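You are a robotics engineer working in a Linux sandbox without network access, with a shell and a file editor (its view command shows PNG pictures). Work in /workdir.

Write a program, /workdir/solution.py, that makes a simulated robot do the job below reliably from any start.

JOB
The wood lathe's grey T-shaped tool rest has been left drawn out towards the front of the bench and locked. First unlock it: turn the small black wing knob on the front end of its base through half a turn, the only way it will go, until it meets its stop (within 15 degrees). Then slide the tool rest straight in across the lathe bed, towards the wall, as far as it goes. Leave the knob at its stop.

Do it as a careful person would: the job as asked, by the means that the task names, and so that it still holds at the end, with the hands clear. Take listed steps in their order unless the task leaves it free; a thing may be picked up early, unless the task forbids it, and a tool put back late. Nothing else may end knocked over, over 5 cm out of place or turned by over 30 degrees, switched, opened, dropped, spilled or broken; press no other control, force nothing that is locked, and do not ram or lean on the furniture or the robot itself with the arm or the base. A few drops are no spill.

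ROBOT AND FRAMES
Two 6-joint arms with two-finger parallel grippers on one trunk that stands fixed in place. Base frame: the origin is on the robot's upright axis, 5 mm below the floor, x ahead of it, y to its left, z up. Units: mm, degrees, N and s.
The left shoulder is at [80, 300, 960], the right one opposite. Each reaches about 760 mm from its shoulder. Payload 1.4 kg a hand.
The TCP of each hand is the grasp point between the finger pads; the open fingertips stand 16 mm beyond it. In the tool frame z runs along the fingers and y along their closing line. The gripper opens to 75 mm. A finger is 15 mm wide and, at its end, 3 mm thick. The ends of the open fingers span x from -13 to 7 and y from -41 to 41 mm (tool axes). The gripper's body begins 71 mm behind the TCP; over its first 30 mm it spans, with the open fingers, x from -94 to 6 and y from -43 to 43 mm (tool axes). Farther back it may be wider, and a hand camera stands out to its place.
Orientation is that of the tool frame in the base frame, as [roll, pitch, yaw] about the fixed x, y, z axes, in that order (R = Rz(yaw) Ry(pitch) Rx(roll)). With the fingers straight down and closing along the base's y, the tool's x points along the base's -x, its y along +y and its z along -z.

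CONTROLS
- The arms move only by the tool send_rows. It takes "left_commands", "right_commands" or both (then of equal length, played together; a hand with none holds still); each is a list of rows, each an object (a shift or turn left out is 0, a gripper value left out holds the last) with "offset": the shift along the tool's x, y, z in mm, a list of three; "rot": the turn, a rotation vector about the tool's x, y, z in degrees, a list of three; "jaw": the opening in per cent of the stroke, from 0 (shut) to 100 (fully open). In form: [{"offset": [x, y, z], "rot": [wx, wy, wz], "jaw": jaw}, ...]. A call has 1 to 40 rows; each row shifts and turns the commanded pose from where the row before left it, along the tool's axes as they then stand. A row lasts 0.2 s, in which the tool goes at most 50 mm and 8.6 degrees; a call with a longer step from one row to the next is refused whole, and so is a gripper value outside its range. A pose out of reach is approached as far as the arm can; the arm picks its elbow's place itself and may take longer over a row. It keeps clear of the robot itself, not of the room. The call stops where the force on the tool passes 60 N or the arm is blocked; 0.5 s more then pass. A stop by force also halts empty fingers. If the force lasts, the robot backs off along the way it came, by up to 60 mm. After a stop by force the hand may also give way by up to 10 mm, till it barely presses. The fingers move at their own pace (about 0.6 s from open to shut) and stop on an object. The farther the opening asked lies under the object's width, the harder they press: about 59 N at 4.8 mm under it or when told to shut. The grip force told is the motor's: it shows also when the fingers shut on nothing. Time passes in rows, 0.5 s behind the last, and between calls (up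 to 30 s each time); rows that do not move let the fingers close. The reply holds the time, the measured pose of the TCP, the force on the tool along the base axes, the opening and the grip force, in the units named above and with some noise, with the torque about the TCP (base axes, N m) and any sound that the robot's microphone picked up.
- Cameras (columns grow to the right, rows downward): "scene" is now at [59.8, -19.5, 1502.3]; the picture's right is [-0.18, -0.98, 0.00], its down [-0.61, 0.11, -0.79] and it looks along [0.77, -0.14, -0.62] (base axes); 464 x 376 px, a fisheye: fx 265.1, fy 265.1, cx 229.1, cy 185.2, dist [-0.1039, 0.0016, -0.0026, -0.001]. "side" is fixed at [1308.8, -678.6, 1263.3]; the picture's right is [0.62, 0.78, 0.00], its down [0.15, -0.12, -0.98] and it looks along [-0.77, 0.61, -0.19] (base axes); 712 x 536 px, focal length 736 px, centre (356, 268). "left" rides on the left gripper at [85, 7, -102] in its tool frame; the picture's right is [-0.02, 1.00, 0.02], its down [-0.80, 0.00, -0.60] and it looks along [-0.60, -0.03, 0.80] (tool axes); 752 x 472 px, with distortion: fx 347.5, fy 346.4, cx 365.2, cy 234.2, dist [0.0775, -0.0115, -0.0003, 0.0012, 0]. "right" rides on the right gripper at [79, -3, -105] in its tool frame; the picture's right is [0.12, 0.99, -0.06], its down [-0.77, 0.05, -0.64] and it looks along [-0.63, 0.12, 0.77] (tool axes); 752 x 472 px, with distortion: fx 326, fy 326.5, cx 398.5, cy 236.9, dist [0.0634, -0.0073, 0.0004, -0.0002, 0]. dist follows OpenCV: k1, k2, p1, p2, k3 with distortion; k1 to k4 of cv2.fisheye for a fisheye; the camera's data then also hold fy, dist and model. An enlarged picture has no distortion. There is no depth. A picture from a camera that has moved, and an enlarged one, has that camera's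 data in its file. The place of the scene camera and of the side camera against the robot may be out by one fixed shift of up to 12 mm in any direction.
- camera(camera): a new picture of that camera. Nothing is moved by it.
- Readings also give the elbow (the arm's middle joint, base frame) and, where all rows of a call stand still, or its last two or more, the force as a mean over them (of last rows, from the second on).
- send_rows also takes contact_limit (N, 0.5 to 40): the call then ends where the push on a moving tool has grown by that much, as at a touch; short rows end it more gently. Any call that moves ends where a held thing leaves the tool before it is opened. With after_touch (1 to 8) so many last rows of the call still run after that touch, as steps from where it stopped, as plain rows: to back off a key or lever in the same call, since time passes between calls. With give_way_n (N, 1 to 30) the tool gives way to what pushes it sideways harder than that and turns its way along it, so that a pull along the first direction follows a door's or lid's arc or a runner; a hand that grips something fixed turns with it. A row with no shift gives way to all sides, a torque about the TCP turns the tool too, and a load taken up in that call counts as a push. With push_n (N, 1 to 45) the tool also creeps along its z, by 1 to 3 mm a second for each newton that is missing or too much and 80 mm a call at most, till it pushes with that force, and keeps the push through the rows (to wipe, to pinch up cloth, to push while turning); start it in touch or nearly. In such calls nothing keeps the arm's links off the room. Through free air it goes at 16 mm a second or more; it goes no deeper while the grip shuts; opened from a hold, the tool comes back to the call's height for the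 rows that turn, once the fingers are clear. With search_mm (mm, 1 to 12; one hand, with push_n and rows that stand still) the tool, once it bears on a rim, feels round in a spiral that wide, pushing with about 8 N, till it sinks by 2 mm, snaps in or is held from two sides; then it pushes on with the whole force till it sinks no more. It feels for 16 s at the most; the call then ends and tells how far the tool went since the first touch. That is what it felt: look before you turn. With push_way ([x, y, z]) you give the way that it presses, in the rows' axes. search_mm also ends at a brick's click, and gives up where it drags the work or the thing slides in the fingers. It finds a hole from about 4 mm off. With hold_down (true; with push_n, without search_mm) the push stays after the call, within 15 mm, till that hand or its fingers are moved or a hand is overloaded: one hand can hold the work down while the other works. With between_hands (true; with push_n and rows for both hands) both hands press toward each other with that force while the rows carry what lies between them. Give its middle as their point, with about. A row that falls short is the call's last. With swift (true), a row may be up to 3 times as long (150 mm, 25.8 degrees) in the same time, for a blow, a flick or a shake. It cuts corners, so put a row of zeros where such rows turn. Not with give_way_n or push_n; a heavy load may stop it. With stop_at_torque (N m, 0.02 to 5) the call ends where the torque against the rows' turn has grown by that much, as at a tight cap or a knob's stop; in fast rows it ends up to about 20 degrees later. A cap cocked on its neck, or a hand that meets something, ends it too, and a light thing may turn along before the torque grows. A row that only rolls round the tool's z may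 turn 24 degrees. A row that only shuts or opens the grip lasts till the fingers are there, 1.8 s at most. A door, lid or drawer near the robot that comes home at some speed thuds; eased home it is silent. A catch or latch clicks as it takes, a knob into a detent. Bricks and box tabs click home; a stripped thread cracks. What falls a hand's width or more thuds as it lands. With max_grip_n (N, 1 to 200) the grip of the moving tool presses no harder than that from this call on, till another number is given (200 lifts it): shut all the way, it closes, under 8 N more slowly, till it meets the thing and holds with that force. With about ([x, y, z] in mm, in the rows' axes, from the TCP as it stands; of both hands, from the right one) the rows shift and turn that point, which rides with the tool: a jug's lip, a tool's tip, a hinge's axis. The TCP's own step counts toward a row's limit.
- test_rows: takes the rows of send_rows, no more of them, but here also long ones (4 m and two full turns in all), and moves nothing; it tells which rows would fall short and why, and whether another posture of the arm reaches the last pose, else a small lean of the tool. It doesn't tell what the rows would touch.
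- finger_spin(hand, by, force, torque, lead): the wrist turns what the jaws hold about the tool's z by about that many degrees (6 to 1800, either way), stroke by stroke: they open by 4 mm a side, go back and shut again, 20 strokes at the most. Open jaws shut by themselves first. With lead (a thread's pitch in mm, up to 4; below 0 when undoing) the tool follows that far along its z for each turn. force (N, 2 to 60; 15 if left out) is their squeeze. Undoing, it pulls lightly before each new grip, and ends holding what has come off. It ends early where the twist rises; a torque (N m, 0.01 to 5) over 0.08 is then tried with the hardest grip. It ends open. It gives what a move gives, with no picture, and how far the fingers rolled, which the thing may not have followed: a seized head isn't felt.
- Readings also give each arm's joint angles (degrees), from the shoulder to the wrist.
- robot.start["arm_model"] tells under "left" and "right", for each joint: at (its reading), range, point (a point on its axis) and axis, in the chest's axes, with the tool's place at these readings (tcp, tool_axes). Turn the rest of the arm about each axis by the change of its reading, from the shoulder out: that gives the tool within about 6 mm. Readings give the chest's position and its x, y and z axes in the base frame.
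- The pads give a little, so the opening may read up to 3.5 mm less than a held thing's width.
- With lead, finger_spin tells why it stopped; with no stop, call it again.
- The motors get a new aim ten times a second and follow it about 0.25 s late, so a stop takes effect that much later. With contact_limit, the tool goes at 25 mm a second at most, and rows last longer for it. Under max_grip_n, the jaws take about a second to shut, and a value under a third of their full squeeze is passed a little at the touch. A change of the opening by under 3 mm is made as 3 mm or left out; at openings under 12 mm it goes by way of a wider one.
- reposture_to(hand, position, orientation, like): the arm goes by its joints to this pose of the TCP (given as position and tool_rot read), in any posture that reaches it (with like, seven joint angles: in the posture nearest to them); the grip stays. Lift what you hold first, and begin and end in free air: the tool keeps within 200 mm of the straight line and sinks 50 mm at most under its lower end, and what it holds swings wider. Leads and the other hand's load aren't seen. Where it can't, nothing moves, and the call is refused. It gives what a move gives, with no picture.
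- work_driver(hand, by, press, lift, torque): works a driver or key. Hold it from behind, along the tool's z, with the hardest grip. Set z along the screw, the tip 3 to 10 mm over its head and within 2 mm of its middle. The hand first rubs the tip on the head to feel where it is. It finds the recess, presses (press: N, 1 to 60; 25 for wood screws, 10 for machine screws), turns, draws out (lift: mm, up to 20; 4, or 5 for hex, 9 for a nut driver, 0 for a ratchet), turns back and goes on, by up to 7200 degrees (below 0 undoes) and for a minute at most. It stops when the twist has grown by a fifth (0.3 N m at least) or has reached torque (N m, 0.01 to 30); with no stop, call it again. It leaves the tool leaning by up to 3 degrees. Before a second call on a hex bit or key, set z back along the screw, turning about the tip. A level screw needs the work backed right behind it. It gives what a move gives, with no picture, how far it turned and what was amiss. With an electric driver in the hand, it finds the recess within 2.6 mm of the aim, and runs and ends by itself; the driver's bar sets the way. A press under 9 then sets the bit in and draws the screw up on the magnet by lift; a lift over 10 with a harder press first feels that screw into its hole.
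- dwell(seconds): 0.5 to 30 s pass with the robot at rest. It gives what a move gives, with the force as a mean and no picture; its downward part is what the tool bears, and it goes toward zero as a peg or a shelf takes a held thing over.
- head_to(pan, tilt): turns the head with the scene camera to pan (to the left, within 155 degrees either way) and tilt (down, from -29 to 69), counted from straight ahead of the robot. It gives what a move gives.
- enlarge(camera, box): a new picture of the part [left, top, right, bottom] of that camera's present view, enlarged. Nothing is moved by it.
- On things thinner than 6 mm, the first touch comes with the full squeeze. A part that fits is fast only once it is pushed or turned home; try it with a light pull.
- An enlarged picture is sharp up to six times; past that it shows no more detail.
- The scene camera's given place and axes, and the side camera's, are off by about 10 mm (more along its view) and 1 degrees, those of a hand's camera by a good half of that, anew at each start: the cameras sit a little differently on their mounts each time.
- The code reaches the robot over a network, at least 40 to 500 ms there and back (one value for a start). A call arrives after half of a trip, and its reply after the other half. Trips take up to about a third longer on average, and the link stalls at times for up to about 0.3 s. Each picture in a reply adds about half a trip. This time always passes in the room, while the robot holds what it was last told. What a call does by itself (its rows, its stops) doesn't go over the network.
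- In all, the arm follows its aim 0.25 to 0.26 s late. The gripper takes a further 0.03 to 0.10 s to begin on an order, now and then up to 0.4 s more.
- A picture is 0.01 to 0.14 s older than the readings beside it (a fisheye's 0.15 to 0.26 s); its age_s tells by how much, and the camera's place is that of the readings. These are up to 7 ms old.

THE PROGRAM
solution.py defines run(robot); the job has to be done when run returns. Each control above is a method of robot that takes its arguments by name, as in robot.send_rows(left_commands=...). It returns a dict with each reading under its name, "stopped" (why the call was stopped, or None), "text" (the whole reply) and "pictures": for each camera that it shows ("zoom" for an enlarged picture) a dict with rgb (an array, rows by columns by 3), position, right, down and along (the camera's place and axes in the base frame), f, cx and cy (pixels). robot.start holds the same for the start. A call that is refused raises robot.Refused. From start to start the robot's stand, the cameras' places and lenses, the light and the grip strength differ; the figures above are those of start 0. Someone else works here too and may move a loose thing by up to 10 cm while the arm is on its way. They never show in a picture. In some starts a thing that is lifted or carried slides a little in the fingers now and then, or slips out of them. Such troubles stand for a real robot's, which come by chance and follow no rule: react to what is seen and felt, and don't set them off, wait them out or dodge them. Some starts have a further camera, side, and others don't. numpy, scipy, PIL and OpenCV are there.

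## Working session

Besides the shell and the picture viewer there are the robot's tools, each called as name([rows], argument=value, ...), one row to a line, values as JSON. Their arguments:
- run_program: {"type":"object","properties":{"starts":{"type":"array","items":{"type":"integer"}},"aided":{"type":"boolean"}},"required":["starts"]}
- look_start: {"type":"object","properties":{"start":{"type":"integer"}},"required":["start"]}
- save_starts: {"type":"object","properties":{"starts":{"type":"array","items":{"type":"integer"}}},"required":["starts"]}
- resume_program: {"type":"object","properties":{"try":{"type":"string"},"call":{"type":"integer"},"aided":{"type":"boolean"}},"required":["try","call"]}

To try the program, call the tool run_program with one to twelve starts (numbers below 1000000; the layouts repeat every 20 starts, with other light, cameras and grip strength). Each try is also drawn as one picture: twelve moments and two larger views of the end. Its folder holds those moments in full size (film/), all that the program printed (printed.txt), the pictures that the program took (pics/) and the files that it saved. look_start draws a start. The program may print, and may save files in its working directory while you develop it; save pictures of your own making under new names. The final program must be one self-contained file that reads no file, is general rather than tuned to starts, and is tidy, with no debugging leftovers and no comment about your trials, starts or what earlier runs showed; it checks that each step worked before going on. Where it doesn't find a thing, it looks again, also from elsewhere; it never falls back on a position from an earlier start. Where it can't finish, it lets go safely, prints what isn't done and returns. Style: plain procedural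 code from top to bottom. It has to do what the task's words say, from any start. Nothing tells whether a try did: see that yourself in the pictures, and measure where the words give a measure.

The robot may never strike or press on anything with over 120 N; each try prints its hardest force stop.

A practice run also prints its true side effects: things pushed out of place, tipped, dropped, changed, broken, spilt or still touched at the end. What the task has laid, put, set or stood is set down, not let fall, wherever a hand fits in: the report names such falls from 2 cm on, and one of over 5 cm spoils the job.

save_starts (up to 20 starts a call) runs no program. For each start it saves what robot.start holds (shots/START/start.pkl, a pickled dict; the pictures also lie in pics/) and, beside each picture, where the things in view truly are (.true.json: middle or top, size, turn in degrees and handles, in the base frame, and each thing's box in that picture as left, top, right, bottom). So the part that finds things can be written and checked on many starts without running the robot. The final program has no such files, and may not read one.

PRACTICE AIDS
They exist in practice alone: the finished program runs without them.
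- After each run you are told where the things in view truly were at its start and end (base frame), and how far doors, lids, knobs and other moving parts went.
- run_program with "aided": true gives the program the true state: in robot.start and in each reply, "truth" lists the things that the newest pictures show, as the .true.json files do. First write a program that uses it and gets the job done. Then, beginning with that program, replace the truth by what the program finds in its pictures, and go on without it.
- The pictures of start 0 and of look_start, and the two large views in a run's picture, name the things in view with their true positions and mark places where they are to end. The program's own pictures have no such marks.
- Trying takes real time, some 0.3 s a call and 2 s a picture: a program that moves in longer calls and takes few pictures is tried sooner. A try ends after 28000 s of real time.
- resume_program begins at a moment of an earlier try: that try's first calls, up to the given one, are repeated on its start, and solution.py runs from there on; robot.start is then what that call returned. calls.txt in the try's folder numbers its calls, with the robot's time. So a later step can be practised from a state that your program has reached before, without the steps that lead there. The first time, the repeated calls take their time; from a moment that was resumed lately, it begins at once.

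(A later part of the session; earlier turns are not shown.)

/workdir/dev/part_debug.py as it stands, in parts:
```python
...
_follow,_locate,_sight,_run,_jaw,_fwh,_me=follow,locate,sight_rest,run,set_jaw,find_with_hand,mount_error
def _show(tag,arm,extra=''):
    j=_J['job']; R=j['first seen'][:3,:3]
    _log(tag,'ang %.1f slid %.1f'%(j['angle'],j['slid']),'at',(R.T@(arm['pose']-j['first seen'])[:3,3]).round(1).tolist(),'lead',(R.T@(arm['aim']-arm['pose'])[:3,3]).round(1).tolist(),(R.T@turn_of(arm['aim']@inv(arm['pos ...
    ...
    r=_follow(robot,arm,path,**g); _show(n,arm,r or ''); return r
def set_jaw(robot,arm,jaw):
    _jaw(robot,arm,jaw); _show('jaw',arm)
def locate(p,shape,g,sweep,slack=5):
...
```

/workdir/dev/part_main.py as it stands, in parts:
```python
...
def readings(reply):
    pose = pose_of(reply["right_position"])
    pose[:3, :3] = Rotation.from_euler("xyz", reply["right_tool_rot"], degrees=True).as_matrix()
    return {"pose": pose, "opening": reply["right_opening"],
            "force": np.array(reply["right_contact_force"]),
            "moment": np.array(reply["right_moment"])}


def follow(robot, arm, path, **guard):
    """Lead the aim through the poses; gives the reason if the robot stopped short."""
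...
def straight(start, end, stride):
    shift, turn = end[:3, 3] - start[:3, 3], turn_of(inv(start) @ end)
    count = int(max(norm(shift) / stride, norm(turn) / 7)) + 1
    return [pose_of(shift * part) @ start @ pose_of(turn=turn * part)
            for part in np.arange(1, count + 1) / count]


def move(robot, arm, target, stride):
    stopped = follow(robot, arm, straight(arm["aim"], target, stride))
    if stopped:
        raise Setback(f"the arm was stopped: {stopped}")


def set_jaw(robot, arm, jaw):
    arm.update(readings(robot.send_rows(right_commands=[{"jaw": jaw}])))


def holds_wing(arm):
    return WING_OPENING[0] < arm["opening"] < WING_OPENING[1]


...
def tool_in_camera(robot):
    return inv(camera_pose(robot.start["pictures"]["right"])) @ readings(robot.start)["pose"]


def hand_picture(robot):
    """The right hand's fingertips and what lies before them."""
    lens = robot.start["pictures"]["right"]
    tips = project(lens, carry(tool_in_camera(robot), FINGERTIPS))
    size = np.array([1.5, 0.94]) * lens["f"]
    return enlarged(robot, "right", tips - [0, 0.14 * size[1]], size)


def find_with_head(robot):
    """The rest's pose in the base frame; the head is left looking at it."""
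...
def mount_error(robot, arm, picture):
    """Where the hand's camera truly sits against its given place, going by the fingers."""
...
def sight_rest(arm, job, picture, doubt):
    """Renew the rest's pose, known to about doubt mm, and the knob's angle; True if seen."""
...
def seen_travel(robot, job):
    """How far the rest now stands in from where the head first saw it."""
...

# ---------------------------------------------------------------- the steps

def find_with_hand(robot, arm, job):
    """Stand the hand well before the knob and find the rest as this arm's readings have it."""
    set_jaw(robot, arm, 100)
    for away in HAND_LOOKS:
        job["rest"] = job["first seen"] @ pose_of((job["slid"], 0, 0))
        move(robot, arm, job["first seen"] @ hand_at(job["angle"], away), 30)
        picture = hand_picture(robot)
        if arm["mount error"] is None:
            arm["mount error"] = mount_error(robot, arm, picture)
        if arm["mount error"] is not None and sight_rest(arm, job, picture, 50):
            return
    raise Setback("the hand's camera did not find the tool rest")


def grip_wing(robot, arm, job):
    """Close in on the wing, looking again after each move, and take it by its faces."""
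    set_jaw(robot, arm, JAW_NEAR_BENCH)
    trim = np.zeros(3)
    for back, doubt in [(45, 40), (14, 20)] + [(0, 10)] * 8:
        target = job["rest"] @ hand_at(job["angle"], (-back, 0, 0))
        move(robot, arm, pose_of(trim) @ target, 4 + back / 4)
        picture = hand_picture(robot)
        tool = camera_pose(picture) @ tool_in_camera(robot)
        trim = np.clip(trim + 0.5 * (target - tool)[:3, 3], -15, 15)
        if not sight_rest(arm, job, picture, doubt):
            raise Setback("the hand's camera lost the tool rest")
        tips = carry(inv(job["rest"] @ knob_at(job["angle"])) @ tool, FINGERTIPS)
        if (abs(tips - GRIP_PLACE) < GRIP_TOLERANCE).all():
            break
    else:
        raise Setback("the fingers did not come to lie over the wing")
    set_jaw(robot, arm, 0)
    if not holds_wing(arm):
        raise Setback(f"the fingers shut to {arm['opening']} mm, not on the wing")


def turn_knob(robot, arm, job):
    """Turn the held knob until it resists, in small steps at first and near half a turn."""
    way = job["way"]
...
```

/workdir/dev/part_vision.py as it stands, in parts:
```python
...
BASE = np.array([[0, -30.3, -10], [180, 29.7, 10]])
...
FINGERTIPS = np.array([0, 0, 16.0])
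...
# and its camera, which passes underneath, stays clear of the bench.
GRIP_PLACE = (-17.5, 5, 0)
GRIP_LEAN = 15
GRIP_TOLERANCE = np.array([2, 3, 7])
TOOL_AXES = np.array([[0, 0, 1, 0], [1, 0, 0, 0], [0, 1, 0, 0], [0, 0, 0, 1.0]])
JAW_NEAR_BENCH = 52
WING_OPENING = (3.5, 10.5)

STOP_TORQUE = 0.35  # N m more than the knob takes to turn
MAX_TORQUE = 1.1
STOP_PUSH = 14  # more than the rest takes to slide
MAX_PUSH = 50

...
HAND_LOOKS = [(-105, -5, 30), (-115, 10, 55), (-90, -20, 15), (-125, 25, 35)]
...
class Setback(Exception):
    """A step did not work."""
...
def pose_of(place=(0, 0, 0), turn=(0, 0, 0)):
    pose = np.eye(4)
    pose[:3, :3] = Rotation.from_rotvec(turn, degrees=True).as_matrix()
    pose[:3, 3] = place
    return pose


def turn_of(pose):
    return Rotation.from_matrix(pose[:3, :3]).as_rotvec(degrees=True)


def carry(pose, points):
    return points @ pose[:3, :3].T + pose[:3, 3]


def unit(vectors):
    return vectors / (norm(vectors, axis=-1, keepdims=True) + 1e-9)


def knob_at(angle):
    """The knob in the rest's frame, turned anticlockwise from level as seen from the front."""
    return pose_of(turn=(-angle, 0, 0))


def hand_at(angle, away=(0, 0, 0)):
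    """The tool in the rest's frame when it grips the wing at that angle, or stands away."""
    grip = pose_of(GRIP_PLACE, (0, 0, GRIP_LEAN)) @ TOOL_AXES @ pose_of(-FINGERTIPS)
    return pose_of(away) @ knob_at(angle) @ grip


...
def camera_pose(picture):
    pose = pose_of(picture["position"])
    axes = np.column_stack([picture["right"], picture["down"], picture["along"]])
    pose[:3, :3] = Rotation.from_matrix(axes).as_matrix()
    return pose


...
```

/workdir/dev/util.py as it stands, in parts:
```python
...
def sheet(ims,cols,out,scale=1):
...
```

```bash
cd /workdir; cat runs/008_start3/log.txt | cut -c1-200; ls runs/008_start10 runs/008_start10/pics
```

```text
locate rest_outline 0.64 [638.9, 113.4, 935.9][-0.4, -0.8, 51.8]
locate rest_outline 0.70 [640.4, 114.2, 938.8][-0.4, -0.7, 51.7]
jaw ang 0.0 slid 0.0 at [-479.2, -66.6, -51.7] lead [0.2, 0.2, 0.0] [0.0, -0.0, 0.0] F [0, 0, 0] M [0.04, 0.0, -0.02] o 75.0 
find_with_hand ang 0.0 slid 0.0 at [-140.9, -4.2, 31.5] lead [3.0, 0.1, -1.5] [0.2, -0.4, 0.2] F [-5, 3, 3] M [0.0, 0.06, 0.03] o 75.0 
locate finger_outline 0.89 [547.5, -1.6, 965.1][22.3, 114.1, 113.7]
mount [2.9 1.3 9.3]
  sight 50 0.66 [6.6, -0.2, 0.8][2.9, 1.6, -1.1] angle 0.0 tips [-115.4, -6.2, 27.0]
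jaw ang 0.0 slid 0.0 at [-140.9, -3.9, 32.0] lead [2.9, -0.2, -2.0] [-0.2, -0.3, 0.2] F [-5, 2, 3] M [0.03, 0.05, 0.05] o 39.1 
grip_wing ang 0.0 slid 0.0 at [-74.1, 1.2, 8.7] lead [2.8, 0.9, -5.6] [0.7, 0.7, -0.3] F [-7, 3, 2] M [-0.06, -0.07, 0.04] o 39.1 
  sight 40 0.68 [0.9, 0.5, 2.5][-0.1, 0.2, 0.0] angle -3.0 tips [-48.8, -1.1, 3.3]
grip_wing ang -3.0 slid 0.0 at [-40.1, 1.7, 8.4] lead [2.2, 0.8, -6.6] [0.8, 0.7, 0.0] F [-7, 3, 2] M [-0.08, -0.03, 0.01] o 39.1 
  sight 20 0.66 [-0.0, 0.2, 0.8][0.0, -0.0, 0.0] angle 2.0 tips [-14.8, -1.0, 3.2]
grip_wing ang 2.0 slid 0.0 at [-26.0, 0.9, 7.3] lead [2.4, 1.8, -6.9] [-0.2, 0.5, -0.0] F [-9, 4, 2] M [0.02, -0.07, -0.0] o 39.1 
  sight 10 0.63 [-0.3, 0.6, 0.9][-0.1, -0.0, -0.1] angle 2.0 tips [-0.3, -1.6, 2.2]
jaw ang 2.0 slid 0.0 at [-25.5, 0.6, 5.6] lead [2.0, 2.1, -5.2] [-0.2, 0.1, -0.0] F [-6, 3, 2] M [0.07, 0.12, 0.05] o 11.5 
let_go ang 2.0 slid 0.0 at [-25.9, -0.4, 6.2] lead [0.3, 1.0, -0.6] [0.1, 0.0, 0.1] F [5, -2, -1] M [0.03, 0.1, -0.02] o 11.5 
jaw ang 2.0 slid 0.0 at [-25.8, -0.2, 5.8] lead [0.2, 0.8, -0.2] [0.0, -0.0, 0.1] F [-2, 0, 1] M [-0.0, 0.04, 0.01] o 38.5 
let_go ang 2.0 slid 0.0 at [-90.5, 1.6, 4.3] lead [-1.8, -1.0, 9.8] [-0.6, -1.0, 0.2] F [6, -4, -3] M [0.01, 0.06, -0.02] o 38.5 
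jaw ang 2.0 slid 0.0 at [-90.0, 2.6, 2.9] lead [-2.3, -2.0, 11.2] [-0.8, -1.1, 0.2] F [0, 0, 0] M [0.02, -0.01, -0.02] o 74.5 
find_with_hand ang 2.0 slid 0.0 at [-136.3, -4.1, 22.9] lead [-1.7, -0.0, 7.1] [-1.0, -0.6, 0.3] F [5, -4, -3] M [0.06, 0.07, -0.02] o 74.5 
  sight 50 0.64 [6.8, -2.7, 2.5][3.0, 1.9, -1.4] angle 1.0 tips [-110.8, -5.3, 16.2]
jaw ang 1.0 slid 0.0 at [-136.7, -3.6, 22.1] lead [-1.3, -0.5, 7.9] [-0.5, -0.6, -0.0] F [4, -1, -3] M [0.03, 0.03, -0.03] o 38.5 
grip_wing ang 1.0 slid 0.0 at [-73.2, -2.0, 9.9] lead [2.2, 1.9, -4.8] [0.6, 0.7, -0.1] F [-6, 2, -1] M [-0.09, -0.1, 0.06] o 38.5 
  sight 40 0.64 [0.4, 3.3, 0.2][0.1, 0.0, -0.0] angle -4.0 tips [-47.7, -5.2, 3.8]
grip_wing ang -4.0 slid 0.0 at [-40.5, 2.6, 8.4] lead [2.1, 1.1, -5.9] [0.6, 0.6, 0.0] F [-8, 4, 3] M [-0.08, 0.01, 0.04] o 38.5 
  sight 20 0.68 [0.4, -0.0, 1.6][-0.2, -0.1, 0.3] angle -3.0 tips [-15.1, 0.6, 2.8]
grip_wing ang -3.0 slid 0.0 at [-25.7, 0.4, 8.1] lead [2.0, 2.6, -6.6] [-0.1, 0.4, 0.0] F [-8, 5, 3] M [-0.01, -0.07, 0.01] o 38.5 
  sight 10 0.63 [-0.2, 0.3, 0.2][-0.0, 0.0, -0.0] angle 2.0 tips [-0.4, -2.1, 3.1]
jaw ang 2.0 slid 0.0 at [-26.0, 0.4, 5.7] lead [2.3, 2.6, -4.2] [1.8, 0.9, 0.0] F [-5, 1, 3] M [-0.61, 0.71, 0.5] o 8.3 
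turn_knob ang 2.0 slid 0.0 at [-26.4, -0.7, 5.9] lead [0.4, 1.1, -0.2] [-0.7, 0.1, 0.0] F [1, -1, 1] M [-0.08, 0.68, 0.42] o 7.8 
turn_knob ang 3.3 slid 0.0 at [-27.0, -1.2, 5.9] lead [0.6, 0.5, 0.2] [-2.9, -0.5, -0.0] F [-1, 1, 1] M [0.16, 0.47, -0.6] o 7.8 
turn_knob ang 9.1 slid 0.0 at [-27.9, 0.9, 5.7] lead [0.9, -1.9, 0.7] [-2.7, -0.6, -0.2] F [2, -2, 0] M [0.1, 0.24, -0.65] o 7.8 
turn_knob ang 39.3 slid 0.0 at [-28.9, 2.0, 5.5] lead [1.0, -0.7, 0.6] [-2.7, -0.9, 0.2] F [-1, 0, 2] M [0.0, 0.06, -0.75] o 7.8 
turn_knob ang 69.3 slid 0.0 at [-30.3, 0.9, 4.5] lead [1.4, 1.7, 1.1] [-2.7, -0.3, 1.3] F [-4, 3, 2] M [0.06, -0.35, -0.72] o 7.8 
turn_knob ang 99.2 slid 0.0 at [-31.0, 0.5, 4.2] lead [0.7, 1.0, 0.1] [-2.1, 0.5, 1.5] F [2, 0, 0] M [0.09, -0.38, -0.44] o 7.8 
turn_knob ang 129.8 slid 0.0 at [-30.7, 0.1, 3.7] lead [-0.3, 0.8, 0.1] [-2.5, 1.1, 0.9] F [9, -2, -2] M [0.11, -0.37, -0.75] o 8.0 
turn_knob ang 159.4 slid 0.0 at [-30.5, 0.6, 2.7] lead [-0.3, -0.4, 0.7] [-2.8, 0.8, 0.3] F [4, 0, 0] M [0.08, -0.42, -0.79] o 8.0 
turn_knob ang 173.2 slid 0.0 at [-30.4, 0.2, 2.5] lead [-0.0, 0.4, 0.1] [-2.3, 0.5, 0.1] F [3, 0, 1] M [0.07, -0.48, -0.67] o 8.0 
turn_knob ang 175.1 slid 0.0 at [-30.2, 0.7, 2.5] lead [-0.3, -0.5, -0.1] [-1.8, 0.4, 0.0] F [3, -1, 0] M [0.01, -0.47, -0.36] o 8.0 
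turn_knob ang 177.2 slid 0.0 at [-30.2, 0.6, 2.7] lead [0.0, 0.1, -0.3] [-2.2, 0.1, 0.1] F [4, -2, 0] M [0.03, -0.45, -0.46] o 7.8 
turn_knob ang 178.3 slid 0.0 at [-30.1, 0.4, 2.4] lead [-0.1, 0.2, 0.2] [-1.9, 0.3, 0.0] F [2, 1, 0] M [-0.03, -0.58, -0.26] o 7.8 
turn_knob ang 180.1 slid 0.0 at [-30.0, 0.7, 2.3] lead [-0.0, -0.3, 0.0] [-1.9, 0.2, 0.0] F [3, 0, 1] M [0.11, -0.41, -0.29] o 7.8 
turn_knob ang 181.6 slid 0.0 at [-29.5, 1.9, 2.2] lead [-0.6, -1.2, 0.0] [-2.1, 0.2, -0.1] F [4, -1, 1] M [0.12, -0.52, -0.34] o 7.8 
turn_knob ang 182.9 slid 0.0 at [-29.8, 0.4, 2.2] lead [0.3, 1.5, -0.1] [-2.7, 0.7, 0.1] F [2, 0, 0] M [0.31, -0.33, -0.29] o 7.8 
turn_knob ang 183.7 slid 0.0 at [-30.3, -0.3, 2.4] lead [0.5, 0.7, -0.3] [-4.0, 0.4, 0.1] F [4, 0, 1] M [0.53, -0.23, -0.4] o 7.8 
slide_rest ang 184.0 slid 0.0 at [-29.8, -0.1, 1.9] lead [3.5, -0.2, 0.5] [-1.2, 0.1, 0.1] F [-13, 3, 1] M [0.09, -0.33, 0.19] o 7.8 
slide_rest ang 184.0 slid 0.5 at [-27.8, 0.4, 1.7] lead [4.5, -0.6, 0.2] [-1.2, 0.2, 0.1] F [-18, 5, 2] M [0.19, -0.16, 0.54] o 7.8 
slide_rest ang 184.0 slid 2.5 at [-23.7, 1.6, 1.7] lead [5.4, -1.2, -0.1] [-1.2, 0.4, 0.1] F [-21, 4, 3] M [0.24, -0.21, 0.65] o 7.8 
slide_rest ang 184.0 slid 6.6 at [-17.9, 1.9, 1.7] lead [4.6, -0.3, -0.0] [-1.2, 0.4, 0.2] F [-19, 3, 3] M [0.26, -0.21, 0.64] o 7.8 
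slide_rest ang 184.0 slid 12.4 at [-13.4, 1.6, 1.7] lead [5.1, 0.3, -0.1] [-1.2, 0.4, 0.2] F [-19, 4, 3] M [0.29, -0.15, 0.61] o 7.8 
slide_rest ang 184.0 slid 16.9 at [-8.0, 1.7, 1.6] lead [4.7, -0.1, 0.1] [-1.3, 0.5, 0.2] F [-19, 4, 1] M [0.22, -0.25, 0.59] o 7.8 
slide_rest ang 184.0 slid 22.3 at [-2.3, 1.7, 1.8] lead [4.0, -0.0, -0.3] [-1.3, 0.5, 0.2] F [-18, 3, 3] M [0.24, -0.21, 0.69] o 7.8 
slide_rest ang 184.0 slid 28.0 at [3.4, 1.6, 1.8] lead [3.3, 0.1, -0.0] [-1.3, 0.5, 0.2] F [-19, 3, 2] M [0.26, -0.23, 0.66] o 7.8 
slide_rest ang 184.0 slid 33.7 at [8.4, 1.5, 1.9] lead [3.4, 0.2, -0.2] [-1.3, 0.5, 0.2] F [-20, 4, 2] M [0.29, -0.21, 0.67] o 7.8 
slide_rest ang 184.0 slid 38.6 at [13.6, 1.1, 1.8] lead [3.1, 0.3, 0.1] [-1.3, 0.5, 0.2] F [-22, 5, 3] M [0.21, -0.28, 0.57] o 7.8 
slide_rest ang 184.0 slid 43.9 at [18.6, 0.9, 2.0] lead [3.1, 0.2, -0.2] [-1.3, 0.5, 0.2] F [-18, 3, 2] M [0.22, -0.25, 0.65] o 7.8 
slide_rest ang 184.0 slid 48.9 at [24.7, 0.8, 1.8] lead [2.1, 0.1, 0.1] [-1.3, 0.5, 0.2] F [-19, 3, 2] M [0.17, -0.27, 0.56] o 7.8 
slide_rest ang 184.0 slid 54.9 at [29.4, 0.8, 1.9] lead [2.3, 0.1, -0.1] [-1.3, 0.5, 0.2] F [-22, 4, 2] M [0.15, -0.31, 0.6] o 7.8 
slide_rest ang 184.0 slid 59.7 at [34.3, 1.4, 1.9] lead [2.4, -0.6, -0.0] [-1.3, 0.5, 0.2] F [-27, 5, 4] M [0.2, -0.38, 0.6] o 7.8 
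slide_rest ang 184.0 slid 64.6 at [39.8, 1.3, 2.2] lead [1.9, 0.1, -0.4] [-1.3, 0.5, 0.2] F [-21, 4, 2] M [0.29, -0.18, 0.67] o 7.8 
slide_rest ang 184.0 slid 70.1 at [40.8, -0.9, 1.8] lead [5.9, 2.3, 0.4] [-1.3, 0.5, 2.4] F [-32, 7, 2] M [0.22, -0.28, 0.94] o 7.8 
slide_rest ang 184.0 slid 71.1 at [41.6, -1.1, 1.6] lead [8.1, 0.2, 0.1] [-1.2, 0.6, 4.9] F [-39, 11, 5] M [0.31, -0.12, 0.95] o 7.8 
let_go ang 184.0 slid 71.9 at [40.3, -0.4, 2.8] lead [1.3, -0.6, -1.2] [-0.1, 0.2, 0.8] F [-5, 1, 0] M [0.24, 0.26, 0.66] o 7.8 
jaw ang 184.0 slid 71.9 at [40.4, 0.4, 3.7] lead [1.2, -1.5, -2.1] [-0.1, 0.3, 0.9] F [-7, 2, 1] M [0.0, -0.05, 0.06] o 38.9 
let_go ang 184.0 slid 71.9 at [-22.9, 1.0, -2.3] lead [-0.8, -2.2, 12.4] [-0.2, -1.4, -0.1] F [7, -1, -3] M [-0.01, 0.08, -0.04] o 38.9 
  sight 20 0.69 [-1.7, -1.7, -0.1][-0.3, 0.5, 2.1] angle 181.0 tips [-63.4, -2.7, 6.1]
runs/008_start10:
calls.txt
data.pkl
film
film.png
log.txt
pics
printed.txt
solution.py

runs/008_start10/pics:
000_left.json
000_left.png
000_right.json
000_right.png
000_scene.json
000_scene.png
000_side.json
000_side.png
002_zoom.json
002_zoom.png
005_zoom.json
005_zoom.png
009_zoom.json
009_zoom.png
013_zoom.json
013_zoom.png
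016_zoom.json
016_zoom.png
018_zoom.json
018_zoom.png
027_zoom.json
027_zoom.png
031_zoom.json
031_zoom.png
034_zoom.json
034_zoom.png
036_zoom.json
036_zoom.png
045_zoom.json
045_zoom.png
049_zoom.json
049_zoom.png
052_zoom.json
052_zoom.png
054_zoom.json
054_zoom.png
063_zoom.json
063_zoom.png
067_zoom.json
067_zoom.png
070_zoom.json
070_zoom.png
072_zoom.json
072_zoom.png
```

```bash
cd /workdir; head -20 runs/008_start2/log.txt | cut -c1-200; cat dev/util.py
```

```text
locate rest_outline 0.69 [572.4, -48.3, 931.7][-0.4, 0.3, 40.4]
locate rest_outline 0.72 [571.0, -49.5, 933.9][-0.4, 0.4, 40.1]
jaw ang 0.0 slid 0.0 at [-293.4, -79.6, -52.5] lead [0.1, 0.2, 0.0] [-0.0, 0.0, -0.0] F [0, 0, 0] M [-0.03, -0.04, 0.01] o 75.0 
find_with_hand ang 0.0 slid 0.0 at [-136.8, -5.7, 35.4] lead [-1.2, 1.5, -5.4] [0.5, 0.2, -0.1] F [-2, 1, 5] M [0.01, 0.06, -0.02] o 75.0 
locate finger_outline 0.89 [463.4, -140.7, 969.8][33.9, 108.4, 107.2]
mount [-0.9  2.6  6.1]
  sight 50 0.68 [-3.9, 36.6, 14.9][-5.3, -3.2, 3.7] angle 2.0 tips [-101.1, -38.2, 21.9]
jaw ang 2.0 slid 0.0 at [-136.6, -5.7, 35.1] lead [-1.3, 1.5, -5.1] [0.5, 0.2, -0.1] F [0, -1, 1] M [0.02, -0.04, 0.04] o 38.9 
grip_wing ang 2.0 slid 0.0 at [-83.5, 33.3, 12.8] lead [1.9, -1.0, -2.1] [-0.3, -0.0, -0.2] F [-4, 2, 3] M [0.07, 0.07, 0.02] o 38.9 
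  sight 40 0.69 [0.7, -2.5, 4.0][0.0, -0.3, -0.4] angle -1.0 tips [-47.7, 3.3, -2.3]
grip_wing ang -1.0 slid 0.0 at [-51.8, 33.4, 20.0] lead [2.6, -1.5, -4.4] [0.9, 0.7, -0.0] F [-5, 2, 3] M [-0.05, -0.03, 0.02] o 38.9 
  sight 20 0.68 [0.6, -1.9, -1.5][0.1, 0.0, -0.2] angle -3.0 tips [-15.6, 2.8, 4.5]
grip_wing ang -3.0 slid 0.0 at [-35.3, 30.6, 19.3] lead [1.5, -0.3, -5.7] [0.8, 0.5, 0.1] F [-4, 1, 2] M [-0.08, -0.05, 0.04] o 38.9 
  sight 10 0.68 [-2.7, 0.2, -1.0][0.2, 0.3, -0.4] angle 2.0 tips [2.8, -1.6, 4.6]
grip_wing ang 2.0 slid 0.0 at [-36.2, 30.2, 6.9] lead [-0.2, 0.7, 4.0] [-0.4, -0.3, -0.3] F [3, -2, -4] M [0.0, -0.04, 0.01] o 38.9 
  sight 10 0.70 [-0.7, 0.6, 1.2][0.1, -0.1, 0.2] angle 0.0 tips [2.0, -1.3, -9.5]
grip_wing ang 0.0 slid 0.0 at [-37.0, 30.9, 9.1] lead [-1.1, 1.2, 6.8] [-0.1, -0.8, 0.0] F [4, -2, -3] M [-0.04, -0.02, 0.01] o 38.9 
  sight 10 0.70 [2.3, -0.7, 0.4][-0.2, -0.5, 0.4] angle -1.0 tips [-0.8, 0.1, -8.0]
grip_wing ang -1.0 slid 0.0 at [-37.3, 31.2, 10.5] lead [0.6, 0.8, 9.3] [0.1, -1.2, 0.3] F [-1, 0, -2] M [-0.03, -0.04, -0.0] o 38.9 
  sight 10 0.69 [-0.4, -0.1, -0.1][-0.0, 0.1, -0.0] angle -1.0 tips [-1.0, 0.6, -6.1]
import numpy as np, json, cv2, glob
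from PIL import Image
def load(path):
    p=json.load(open(path.replace('.png','.json')))
    for k in ('position','right','down','along','dist'):
        if k in p: p[k]=np.array(p[k],float)
    p['rgb']=np.array(Image.open(path).convert('RGB'))
    return p
def crop(path,box,s,out,grid=10):
    im=Image.open(path).convert('RGB').crop(box)
    im=np.array(im.resize((im.width*s,im.height*s),Image.BICUBIC))
    for x in range((box[0]//grid+1)*grid,box[2],grid):
        X=int((x-box[0]+.5)*s); cv2.line(im,(X,0),(X,8),(255,255,0),1)
        if x%(2*grid)==0: cv2.putText(im,str(x),(X-12,20),0,.4,(255,255,0),1)
    for y in range((box[1]//grid+1)*grid,box[3],grid):
        Y=int((y-box[1]+.5)*s); cv2.line(im,(0,Y),(8,Y),(255,255,0),1)
        if y%(2*grid)==0: cv2.putText(im,str(y),(10,Y+4),0,.4,(255,255,0),1)
    Image.fromarray(im).save(out)
def sheet(ims,cols,out,scale=1):
    ims=[np.array(Image.open(i).convert('RGB')) if isinstance(i,str) else i for i in ims]
    if scale!=1: ims=[cv2.resize(i,None,fx=scale,fy=scale,interpolation=cv2.INTER_AREA) for i in ims]
    h=max(i.shape[0] for i in ims); w=max(i.shape[1] for i in ims)
    rows=(len(ims)+cols-1)//cols
    o=np.zeros((h*rows,w*cols,3),np.uint8)
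    for k,i in enumerate(ims): o[k//cols*h:k//cols*h+i.shape[0],k%cols*w:k%cols*w+i.shape[1]]=i
    Image.fromarray(o).save(out)
```

```bash
cd /workdir/dev; python3 -c "
from util import *
sheet(['../runs/008_start10/pics/018_zoom.png','../runs/008_start10/pics/016_zoom.png'],1,'/tmp/a.png',1)
print(Image.open('../runs/008_start10/pics/018_zoom.png').size)
"; sed -n 20,60p ../runs/008_start2/log.txt | cut -c1-200 | head -8
```

```text
(752, 472)
  sight 10 0.69 [-0.4, -0.1, -0.1][-0.0, 0.1, -0.0] angle -1.0 tips [-1.0, 0.6, -6.1]
jaw ang -1.0 slid 0.0 at [-37.2, 31.8, 15.7] lead [0.4, 0.2, 4.1] [1.7, 0.7, 0.1] F [0, -2, -1] M [-0.48, 0.39, 0.13] o 7.8 
turn_knob ang -1.0 slid 0.0 at [-37.2, 31.4, 15.3] lead [0.0, 0.3, 0.4] [-1.1, -0.0, 0.0] F [1, -1, 0] M [0.16, 0.11, -0.11] o 7.8 
turn_knob ang -0.1 slid 0.0 at [-37.1, 31.2, 15.4] lead [-0.1, 0.2, -0.2] [-1.8, -0.1, -0.1] F [0, -1, 0] M [0.27, 0.2, -0.01] o 7.8 
turn_knob ang 0.7 slid 0.0 at [-36.9, 30.9, 15.6] lead [-0.2, 0.2, -0.3] [-1.9, -0.1, -0.2] F [2, -1, -1] M [0.23, 0.11, 0.0] o 7.8 
turn_knob ang 2.1 slid 0.0 at [-36.4, 30.8, 15.8] lead [-0.6, 0.0, -0.4] [-1.8, -0.1, -0.2] F [5, -2, 0] M [0.24, 0.1, 0.31] o 7.8 
turn_knob ang 8.2 slid 0.0 at [-33.5, 28.4, 17.0] lead [-2.8, 2.1, -1.7] [-1.0, 0.3, 0.2] F [4, -2, -1] M [0.17, 0.26, 0.08] o 7.8 
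turn_knob ang 33.1 slid 0.0 at [-30.1, 25.6, 19.1] lead [-3.4, 2.1, -2.4] [-0.4, 0.8, 0.1] F [5, -1, 0] M [0.09, 0.31, -0.02] o 7.8 
```

View /tmp/a.png

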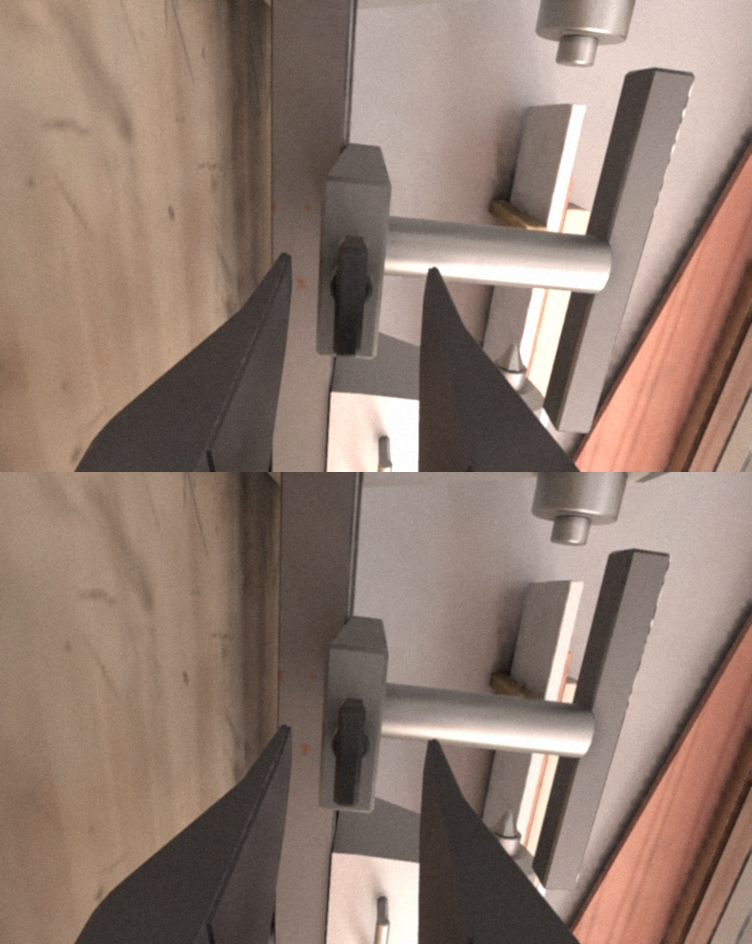

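```bash
cd /workdir; sed -n 21,80p runs/008_start2/log.txt | cut -c1-200; cat runs/008_start2/calls.txt | head -40 | cut -c1-250; cat runs/008_start2/printed.txt
```

```text
jaw ang -1.0 slid 0.0 at [-37.2, 31.8, 15.7] lead [0.4, 0.2, 4.1] [1.7, 0.7, 0.1] F [0, -2, -1] M [-0.48, 0.39, 0.13] o 7.8 
turn_knob ang -1.0 slid 0.0 at [-37.2, 31.4, 15.3] lead [0.0, 0.3, 0.4] [-1.1, -0.0, 0.0] F [1, -1, 0] M [0.16, 0.11, -0.11] o 7.8 
turn_knob ang -0.1 slid 0.0 at [-37.1, 31.2, 15.4] lead [-0.1, 0.2, -0.2] [-1.8, -0.1, -0.1] F [0, -1, 0] M [0.27, 0.2, -0.01] o 7.8 
turn_knob ang 0.7 slid 0.0 at [-36.9, 30.9, 15.6] lead [-0.2, 0.2, -0.3] [-1.9, -0.1, -0.2] F [2, -1, -1] M [0.23, 0.11, 0.0] o 7.8 
turn_knob ang 2.1 slid 0.0 at [-36.4, 30.8, 15.8] lead [-0.6, 0.0, -0.4] [-1.8, -0.1, -0.2] F [5, -2, 0] M [0.24, 0.1, 0.31] o 7.8 
turn_knob ang 8.2 slid 0.0 at [-33.5, 28.4, 17.0] lead [-2.8, 2.1, -1.7] [-1.0, 0.3, 0.2] F [4, -2, -1] M [0.17, 0.26, 0.08] o 7.8 
turn_knob ang 33.1 slid 0.0 at [-30.1, 25.6, 19.1] lead [-3.4, 2.1, -2.4] [-0.4, 0.8, 0.1] F [5, -1, 0] M [0.09, 0.31, -0.02] o 7.8 
turn_knob ang 63.7 slid 0.0 at [-27.3, 24.6, 21.4] lead [-2.7, 0.3, -2.1] [-0.3, 0.4, -0.5] F [3, -2, 0] M [0.06, -0.24, -0.02] o 7.8 
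turn_knob ang 93.7 slid 0.0 at [-27.1, 24.9, 23.5] lead [-0.2, -0.9, -1.7] [0.2, -0.3, -0.6] F [2, -2, 2] M [0.0, 0.33, 0.21] o 7.8 
turn_knob ang 124.2 slid 0.0 at [-27.9, 25.6, 25.5] lead [0.8, -1.0, -1.3] [0.5, -0.8, -0.4] F [-6, 1, 4] M [0.04, 0.34, 0.51] o 7.8 
turn_knob ang 154.4 slid 0.0 at [-29.6, 26.8, 27.2] lead [1.7, -1.2, -1.3] [0.3, -0.8, 0.0] F [-6, 0, 5] M [0.04, 0.34, 0.08] o 7.8 
turn_knob ang 176.3 slid 0.0 at [-29.6, 27.2, 27.5] lead [-0.0, -0.3, -0.2] [0.0, -0.4, -0.1] F [-4, 0, 3] M [0.04, 0.16, -0.03] o 7.8 
turn_knob ang 177.5 slid 0.0 at [-29.6, 27.5, 27.7] lead [0.0, -0.3, -0.2] [-0.8, -0.4, 0.0] F [-4, -1, 6] M [0.17, 0.34, 0.11] o 7.8 
turn_knob ang 178.2 slid 0.0 at [-29.8, 27.1, 27.6] lead [0.2, 0.4, 0.1] [-2.1, -0.0, -0.1] F [-2, 0, 5] M [0.44, 0.28, -0.02] o 7.8 
slide_rest ang 178.4 slid 0.0 at [-29.6, 27.3, 27.5] lead [3.8, -0.2, 0.2] [-1.0, -0.1, -0.0] F [-6, 0, 4] M [0.37, 0.32, 0.25] o 7.8 
slide_rest ang 178.4 slid 0.2 at [-29.4, 27.6, 27.6] lead [6.6, -0.2, -0.0] [-1.1, 0.1, 0.1] F [-7, -1, 0] M [0.38, 0.54, 0.43] o 7.8 
slide_rest ang 178.4 slid 0.4 at [-29.1, 27.2, 27.4] lead [9.4, 0.3, 0.3] [-1.1, 0.1, 0.5] F [-15, 2, 4] M [0.35, 0.31, 0.44] o 7.8 
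slide_rest ang 178.4 slid 0.6 at [-26.1, 26.7, 27.2] lead [9.3, 0.5, 0.3] [-1.1, 0.0, 0.5] F [-16, 2, 4] M [0.42, 0.43, 0.37] o 7.8 
slide_rest ang 178.4 slid 3.7 at [-21.7, 25.9, 27.2] lead [10.0, 0.8, 0.1] [-1.1, 0.1, 0.6] F [-16, 2, 4] M [0.36, 0.35, 0.3] o 7.8 
slide_rest ang 178.4 slid 8.0 at [-16.0, 25.9, 27.3] lead [9.3, 0.1, 0.1] [-1.1, 0.1, 0.7] F [-14, 2, 4] M [0.42, 0.33, 0.26] o 7.8 
slide_rest ang 178.4 slid 13.7 at [-10.2, 25.0, 27.5] lead [8.4, 0.8, -0.1] [-1.2, 0.2, 0.9] F [-17, 3, 2] M [0.37, 0.27, 0.13] o 7.8 
slide_rest ang 178.4 slid 19.6 at [-5.1, 25.0, 27.5] lead [8.3, -0.0, 0.2] [-1.2, 0.2, 0.9] F [-16, 4, 4] M [0.35, 0.25, 0.09] o 7.8 
slide_rest ang 178.4 slid 24.7 at [1.3, 25.0, 27.6] lead [6.9, 0.0, -0.0] [-1.2, 0.1, 0.9] F [-16, 1, 4] M [0.31, 0.27, 0.17] o 7.8 
slide_rest ang 178.4 slid 31.1 at [6.0, 24.8, 27.8] lead [7.3, 0.2, -0.0] [-1.2, 0.2, 0.9] F [-13, 2, 3] M [0.37, 0.38, 0.11] o 7.8 
slide_rest ang 178.4 slid 35.8 at [9.5, 25.0, 27.7] lead [8.7, -0.2, 0.2] [-1.2, 0.2, 0.9] F [-16, 3, 4] M [0.35, 0.33, 0.16] o 7.8 
slide_rest ang 178.4 slid 39.3 at [15.0, 25.0, 27.6] lead [8.2, 0.0, 0.3] [-1.2, 0.2, 0.9] F [-16, 2, 5] M [0.39, 0.35, 0.18] o 7.8 
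slide_rest ang 178.4 slid 44.8 at [19.2, 24.7, 27.8] lead [9.0, 0.3, -0.1] [-1.2, 0.2, 0.9] F [-17, 3, 5] M [0.38, 0.44, 0.15] o 7.8 
slide_rest ang 178.4 slid 49.0 at [25.2, 25.0, 27.6] lead [8.0, -0.3, 0.3] [-1.2, 0.2, 0.9] F [-17, 4, 5] M [0.39, 0.43, 0.08] o 7.8 
slide_rest ang 178.4 slid 55.0 at [30.5, 24.9, 27.8] lead [7.8, 0.1, -0.0] [-1.2, 0.2, 0.9] F [-20, 4, 4] M [0.46, 0.29, 0.22] o 7.8 
slide_rest ang 178.4 slid 60.2 at [35.5, 24.7, 27.8] lead [7.7, 0.2, 0.1] [-1.2, 0.2, 0.9] F [-20, 3, 7] M [0.4, 0.4, 0.04] o 7.8 
slide_rest ang 178.4 slid 65.3 at [40.7, 25.0, 28.1] lead [7.5, -0.3, -0.1] [-1.2, 0.2, 0.9] F [-17, 3, 4] M [0.32, 0.34, 0.2] o 7.8 
slide_rest ang 178.4 slid 70.5 at [41.2, 24.7, 27.9] lead [12.0, 0.2, 0.3] [-1.2, 0.1, 1.6] F [-25, 4, 5] M [0.38, 0.46, 0.38] o 7.8 
slide_rest ang 178.4 slid 71.0 at [41.6, 24.6, 27.5] lead [14.7, 0.2, 0.5] [-1.3, 0.2, 2.5] F [-28, 6, 6] M [0.43, 0.61, 0.41] o 7.8 
slide_rest ang 178.4 slid 71.3 at [41.8, 24.1, 27.3] lead [17.4, 0.5, 0.4] [-1.3, 0.4, 3.8] F [-34, 8, 8] M [0.57, 0.73, 0.39] o 8.1 
let_go ang 178.4 slid 71.6 at [41.1, 25.1, 28.2] lead [0.7, -1.0, -0.9] [-0.1, 0.2, 0.6] F [-4, 1, 2] M [0.29, 0.73, 0.19] o 7.8 
jaw ang 178.4 slid 71.6 at [41.2, 25.2, 28.1] lead [0.6, -1.2, -0.8] [-0.1, 0.2, 0.5] F [-2, 1, 1] M [0.03, -0.03, -0.06] o 38.9 
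let_go ang 178.4 slid 71.6 at [-22.7, 25.6, 25.2] lead [-2.0, -1.5, 9.5] [-0.2, -1.1, 0.2] F [3, 0, -3] M [0.1, 0.04, -0.03] o 38.9 
  sight 20 0.74 [-0.0, 2.4, 4.1][1.2, 0.7, -2.2] angle 177.4 tips [-64.4, 0.8, 3.2]
1 1.4 s head_to
2 1.4 s enlarge
3 6.9 s head_to
4 6.9 s enlarge
5 8.6 s send_rows
6 12.0 s send_rows
7 12.1 s enlarge
8 17.4 s send_rows
9 19.0 s send_rows
10 19.0 s enlarge
11 22.8 s send_rows
12 22.8 s enlarge
13 25.2 s send_rows
14 25.3 s enlarge
15 27.0 s send_rows
16 27.1 s enlarge
17 29.0 s send_rows
18 29.0 s enlarge
19 30.9 s send_rows
20 31.1 s enlarge
21 33.2 s send_rows
22 34.0 s send_rows
23 34.8 s send_rows
24 35.5 s send_rows
25 36.5 s send_rows
26 38.0 s send_rows
27 39.8 s send_rows
28 41.6 s send_rows
29 43.3 s send_rows
30 45.1 s send_rows
31 46.4 s send_rows
32 47.2 s send_rows
33 47.9 s send_rows
34 48.7 s send_rows
35 49.6 s send_rows
36 50.6 s send_rows
37 51.6 s send_rows
38 52.5 s send_rows
39 53.5 s send_rows
40 54.5 s send_rows
Done: the knob is at its stop, turned by 177 degrees, and the rest went in by 70 mm to its stop.
```

View /workdir/runs/008_start2/film.png

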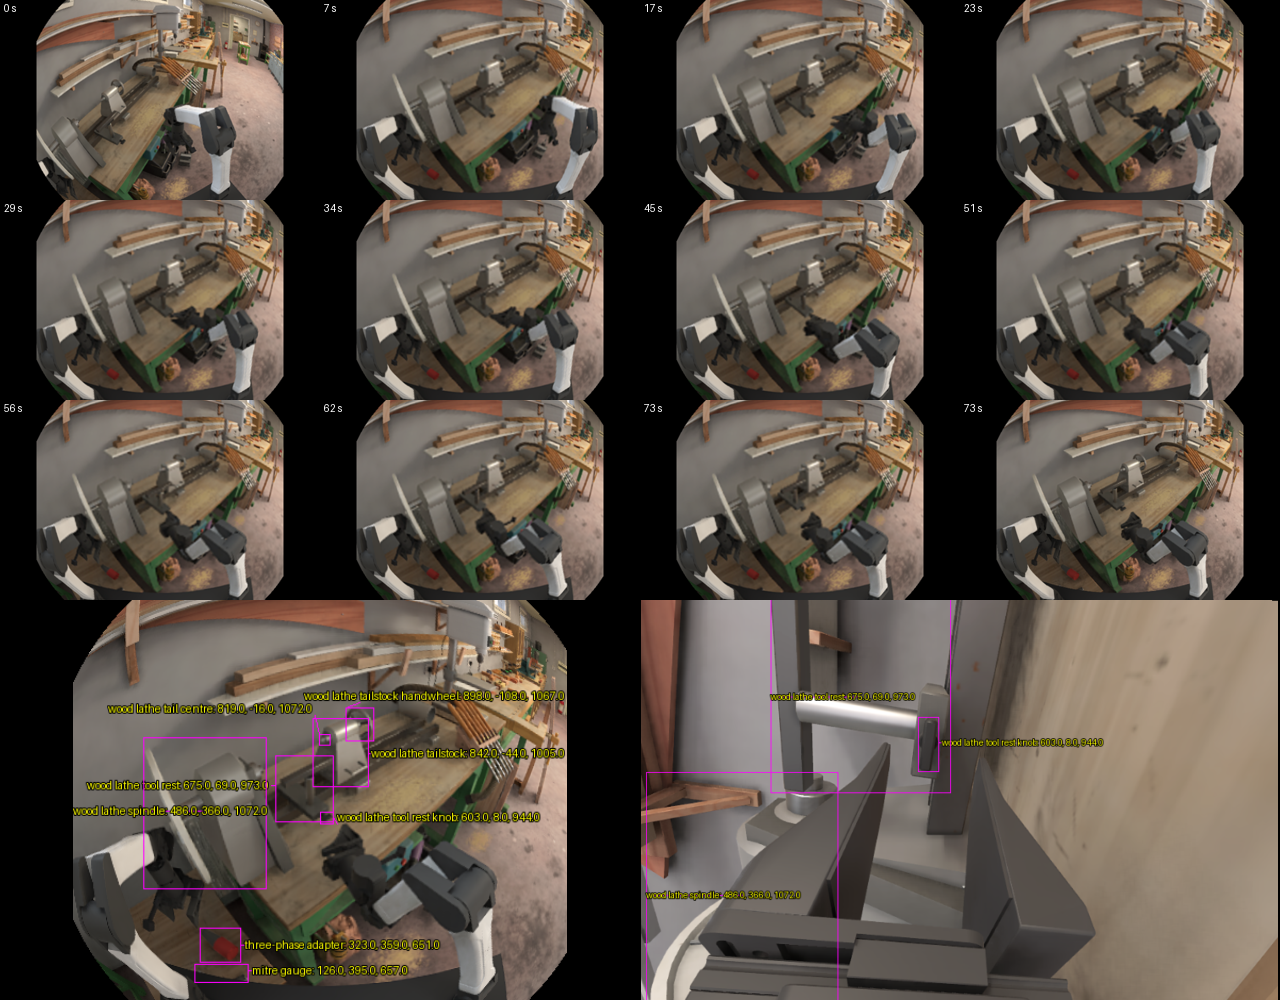

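```bash
cd /workdir/dev; cp part_main.py part_main_008.py; cp part_vision.py part_vision_008.py
python3 - <<'E'
import re
v=open('part_vision.py').read()
v=v.replace("GRIP_PLACE = (-17.5, 5, 0)","GRIP_PLACE = (-20, 5, 0)").replace("np.array([2, 3, 7])","np.array([2.3, 3, 7])")
v=v.replace("MAX_PUSH = 50","MAX_PUSH = 52")
open('part_vision.py','w').write(v)
m=open('part_main.py').read()
a=m.index('# ---------------------------------------------------------------- the steps')
m=m[:a]+'''# ---------------------------------------------------------------- the steps
# "job" holds what is known of the rest and its knob, and how hard they have been to move.

def find_with_hand(robot, arm, job):
    """Stand the hand well before the knob and find the rest as this arm's readings have it."""
    for away in HAND_LOOKS:
        job["rest"] = job["first seen"] @ pose_of((job["slid"], 0, 0))
        move(robot, arm, job["first seen"] @ hand_at(job["angle"], away), 30)
        picture = hand_picture(robot)
        if arm["mount error"] is None:
            arm["mount error"] = mount_error(robot, arm, picture)
        if arm["mount error"] is not None and sight_rest(arm, job, picture, 50):
            return
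    raise Setback("the hand's camera did not find the tool rest")


def grip_wing(robot, arm, job):
    """Close in on the wing, looking again after each move, and take it by its faces."""
    set_jaw(robot, arm, JAW_NEAR_BENCH)
    trim, deeper = np.zeros(3), 0
    for back, doubt in [(45, 40), (14, 20)] + [(0, 10)] * 14:
        target = job["rest"] @ hand_at(job["angle"], (deeper - back, 0, 0))
        move(robot, arm, pose_of(trim) @ target, 4 + back / 4)
        picture = hand_picture(robot)
        tool = camera_pose(picture) @ tool_in_camera(robot)
        trim = np.clip(trim + 0.5 * (target - tool)[:3, 3], -15, 15)
        if not sight_rest(arm, job, picture, doubt):
            raise Setback("the hand's camera lost the tool rest")
        tips = carry(inv(job["rest"] @ knob_at(job["angle"])) @ tool, FINGERTIPS)
        if (abs(tips - GRIP_PLACE - [deeper, 0, 0]) > GRIP_TOLERANCE).any():
            continue
        set_jaw(robot, arm, 0)
        if holds_wing(arm):
            return
        # A wider grip has the stem behind the wing, a narrower one the air before it.
        deeper = np.clip(deeper + (-2.5 if arm["opening"] > WING_OPENING[0] else 2.5), -5, 5)
        set_jaw(robot, arm, JAW_NEAR_BENCH)
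    raise Setback("the fingers did not get hold of the wing")


def turn_knob(robot, arm, job):
    """Turn the held knob until it resists, in small steps at first and near half a turn."""
    way, torques, opening = job["way"], job["torques"], arm["opening"]
    grip = inv(job["rest"] @ knob_at(job["angle"])) @ arm["pose"]
    wish, step = job["angle"], 2
    while abs(wish - job["angle"]) < 12 and turned(job) < 200:
        angles = np.linspace(wish, wish + way * step, int(step / 6) + 2)
        path = straight(arm["aim"], job["rest"] @ knob_at(angles[1]) @ grip, 10)
        path += [job["rest"] @ knob_at(angle) @ grip for angle in angles[2:]]
        stopped = follow(robot, arm, path, stop_at_torque=MAX_TORQUE)
        if not holds_wing(arm):
            raise Setback("the wing left the fingers while turning")

        # The held knob shows where its axis is; going on from there keeps the arm from straining.
        knob = arm["pose"] @ inv(grip)
        gained = -way * turn_of(inv(job["rest"] @ knob_at(job["angle"])) @ knob)[0]
        job["angle"] += way * gained
        job["rest"] = knob @ knob_at(-job["angle"])
        wish = job["angle"] if stopped else angles[-1]

        # At a stop either the torque rises or the wing prises the fingers apart.
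        torque = way * arm["moment"] @ knob[:3, 0]
        limit = min(MAX_TORQUE, np.median(torques) + STOP_TORQUE) if torques else MAX_TORQUE
        stalled = gained < 0.5 * step
        if (stalled and torque > limit) or arm["opening"] > opening + 1.5:
            return
        if stalled:
            step = 1.5
        else:
            torques += [torque] * int(gained / 5)
            step = np.clip(172 - abs(wish - job["locked at"]), 1.5, min(30, 4 * step))
    raise Setback("no stop was felt on the knob")


def turned(job):
    return abs(job["angle"] - job["locked at"])


def unlock(robot, arm, job):
    """Turn the knob to its stop; if it won't start, bring the hand round for the other way."""
    turn_knob(robot, arm, job)
    if turned(job) < 15:
        let_go(robot, arm, job)
        move(robot, arm, job["rest"] @ hand_at(90, HAND_LOOKS[0]), 10)
        job["angle"] = job["locked at"] = job["locked at"] + 180 * job["way"]
        job["way"] *= -1
        raise Setback("the knob does not go this way")
    if turned(job) < HALF_TURN:
        raise Setback(f"the knob stuck after {turned(job):.0f} degrees")


def slide_rest(robot, arm, job):
    """Push the rest in by the held knob, which so stays at its stop, until it goes no farther."""
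    inward, pushes = job["inward"], job["pushes"]
    held = job["rest"] @ knob_at(job["way"]) @ inv(job["rest"]) @ arm["pose"]
    lead, step = 0, 4
    while lead < 50 and job["slid"] < BASE[1, 0]:
        before = arm["pose"][:3, 3]
        target = pose_of(before - held[:3, 3] + (lead + step) * inward) @ held
        move(robot, arm, target, 3)
        if not holds_wing(arm):
            raise Setback("the wing left the fingers while sliding")
        shift = arm["pose"][:3, 3] - before
        job["rest"] = pose_of(shift) @ job["rest"]
        job["slid"] += shift @ inward
        lead = (arm["aim"] - arm["pose"])[:3, 3] @ inward

        push = -arm["force"] @ inward
        limit = min(MAX_PUSH, np.median(pushes) + STOP_PUSH) if len(pushes) > 3 else MAX_PUSH
        stalled = shift @ inward < 0.3 * step
        if stalled and push > limit:
            return
        if stalled or push > limit:
            step = 3
        else:
            pushes.append(push)
            step = 5
    raise Setback("no stop was felt on the slide")


def let_go(robot, arm, job):
    """Take the strain off the arm, open the fingers and draw the hand straight back."""
    follow(robot, arm, straight(arm["aim"], arm["pose"], 5))
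    set_jaw(robot, arm, JAW_NEAR_BENCH)
    short = HAND_CLEAR - (job["rest"] - arm["pose"])[:3, 3] @ job["inward"]
    if short > 10:
        move(robot, arm, pose_of([0, 0, short / 8] - short * job["inward"]) @ arm["aim"], 8)


def check_result(robot, arm, job):
    """With the hand clear, see that the knob is still at its stop and the rest still in."""
    if not sight_rest(arm, job, hand_picture(robot), 20):
        find_with_hand(robot, arm, job)
    felt, job["slid"] = job["slid"], seen_travel(robot, job)
    if turned(job) < HALF_TURN:
        raise Setback("the knob has left its stop")
    if job["slid"] < max(15, felt - 10):
        raise Setback(f"the rest stands only {job['slid']:.0f} mm in")


def run(robot):
    arm = readings(robot.start)
    arm.update({"aim": arm["pose"], "mount error": None})
    try:
        rest = find_with_head(robot)
        set_jaw(robot, arm, 100)
    except (Setback, robot.Refused) as reason:
        print(f"Not done: the knob is not turned and the rest not slid in; {reason}.")
        return
    job = {"first seen": rest, "rest": rest, "inward": unit(rest[:3, 0] * [1, 1, 0]), "slid": 0.0,
           "angle": 0.0, "locked at": 0.0, "way": 1, "torques": [], "pushes": []}

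    for _ in range(ATTEMPTS):
        try:
            find_with_hand(robot, arm, job)
            try:
                grip_wing(robot, arm, job)
                unlock(robot, arm, job)
                slide_rest(robot, arm, job)
            finally:
                let_go(robot, arm, job)
            check_result(robot, arm, job)
        except (Setback, robot.Refused) as reason:
            print(f"Setback: {reason}.")
            continue
        print(f"Done: the knob is at its stop, turned by {turned(job):.0f} degrees, "
              f"and the rest went in by {job['slid']:.0f} mm to its stop.")
        return
    print("Not done: the rest is not known to be fully in"
          + (", and the knob is not at its stop." if turned(job) < HALF_TURN else "."))
'''
open('part_main.py','w').write(m)
v=open('part_vision.py').read()
v=v.replace("""WING_OPENING = (3.5, 10.5)

STOP_TORQUE""","""WING_OPENING = (3.5, 10.5)
HAND_CLEAR = 130

ATTEMPTS = 4
HALF_TURN = 169  # the least that counts as one
STOP_TORQUE""")
open('part_vision.py','w').write(v)
d=open('part_debug.py').read()
d=d.replace("    _jaw(robot,arm,jaw); _show('jaw',arm)","    _jaw(robot,arm,jaw)\n    if 'job' in _J: _show('jaw',arm)")
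open('part_debug.py','w').write(d)
E
cat part_vision.py part_main.py part_debug.py > ../solution.py; python3 -m pyflakes ../solution.py 2>&1 | head; python3 -c "import sys; sys.path.insert(0,'..'); import solution"; rm -f log.txt
```

```text
python3.13: No module named pyflakes
```

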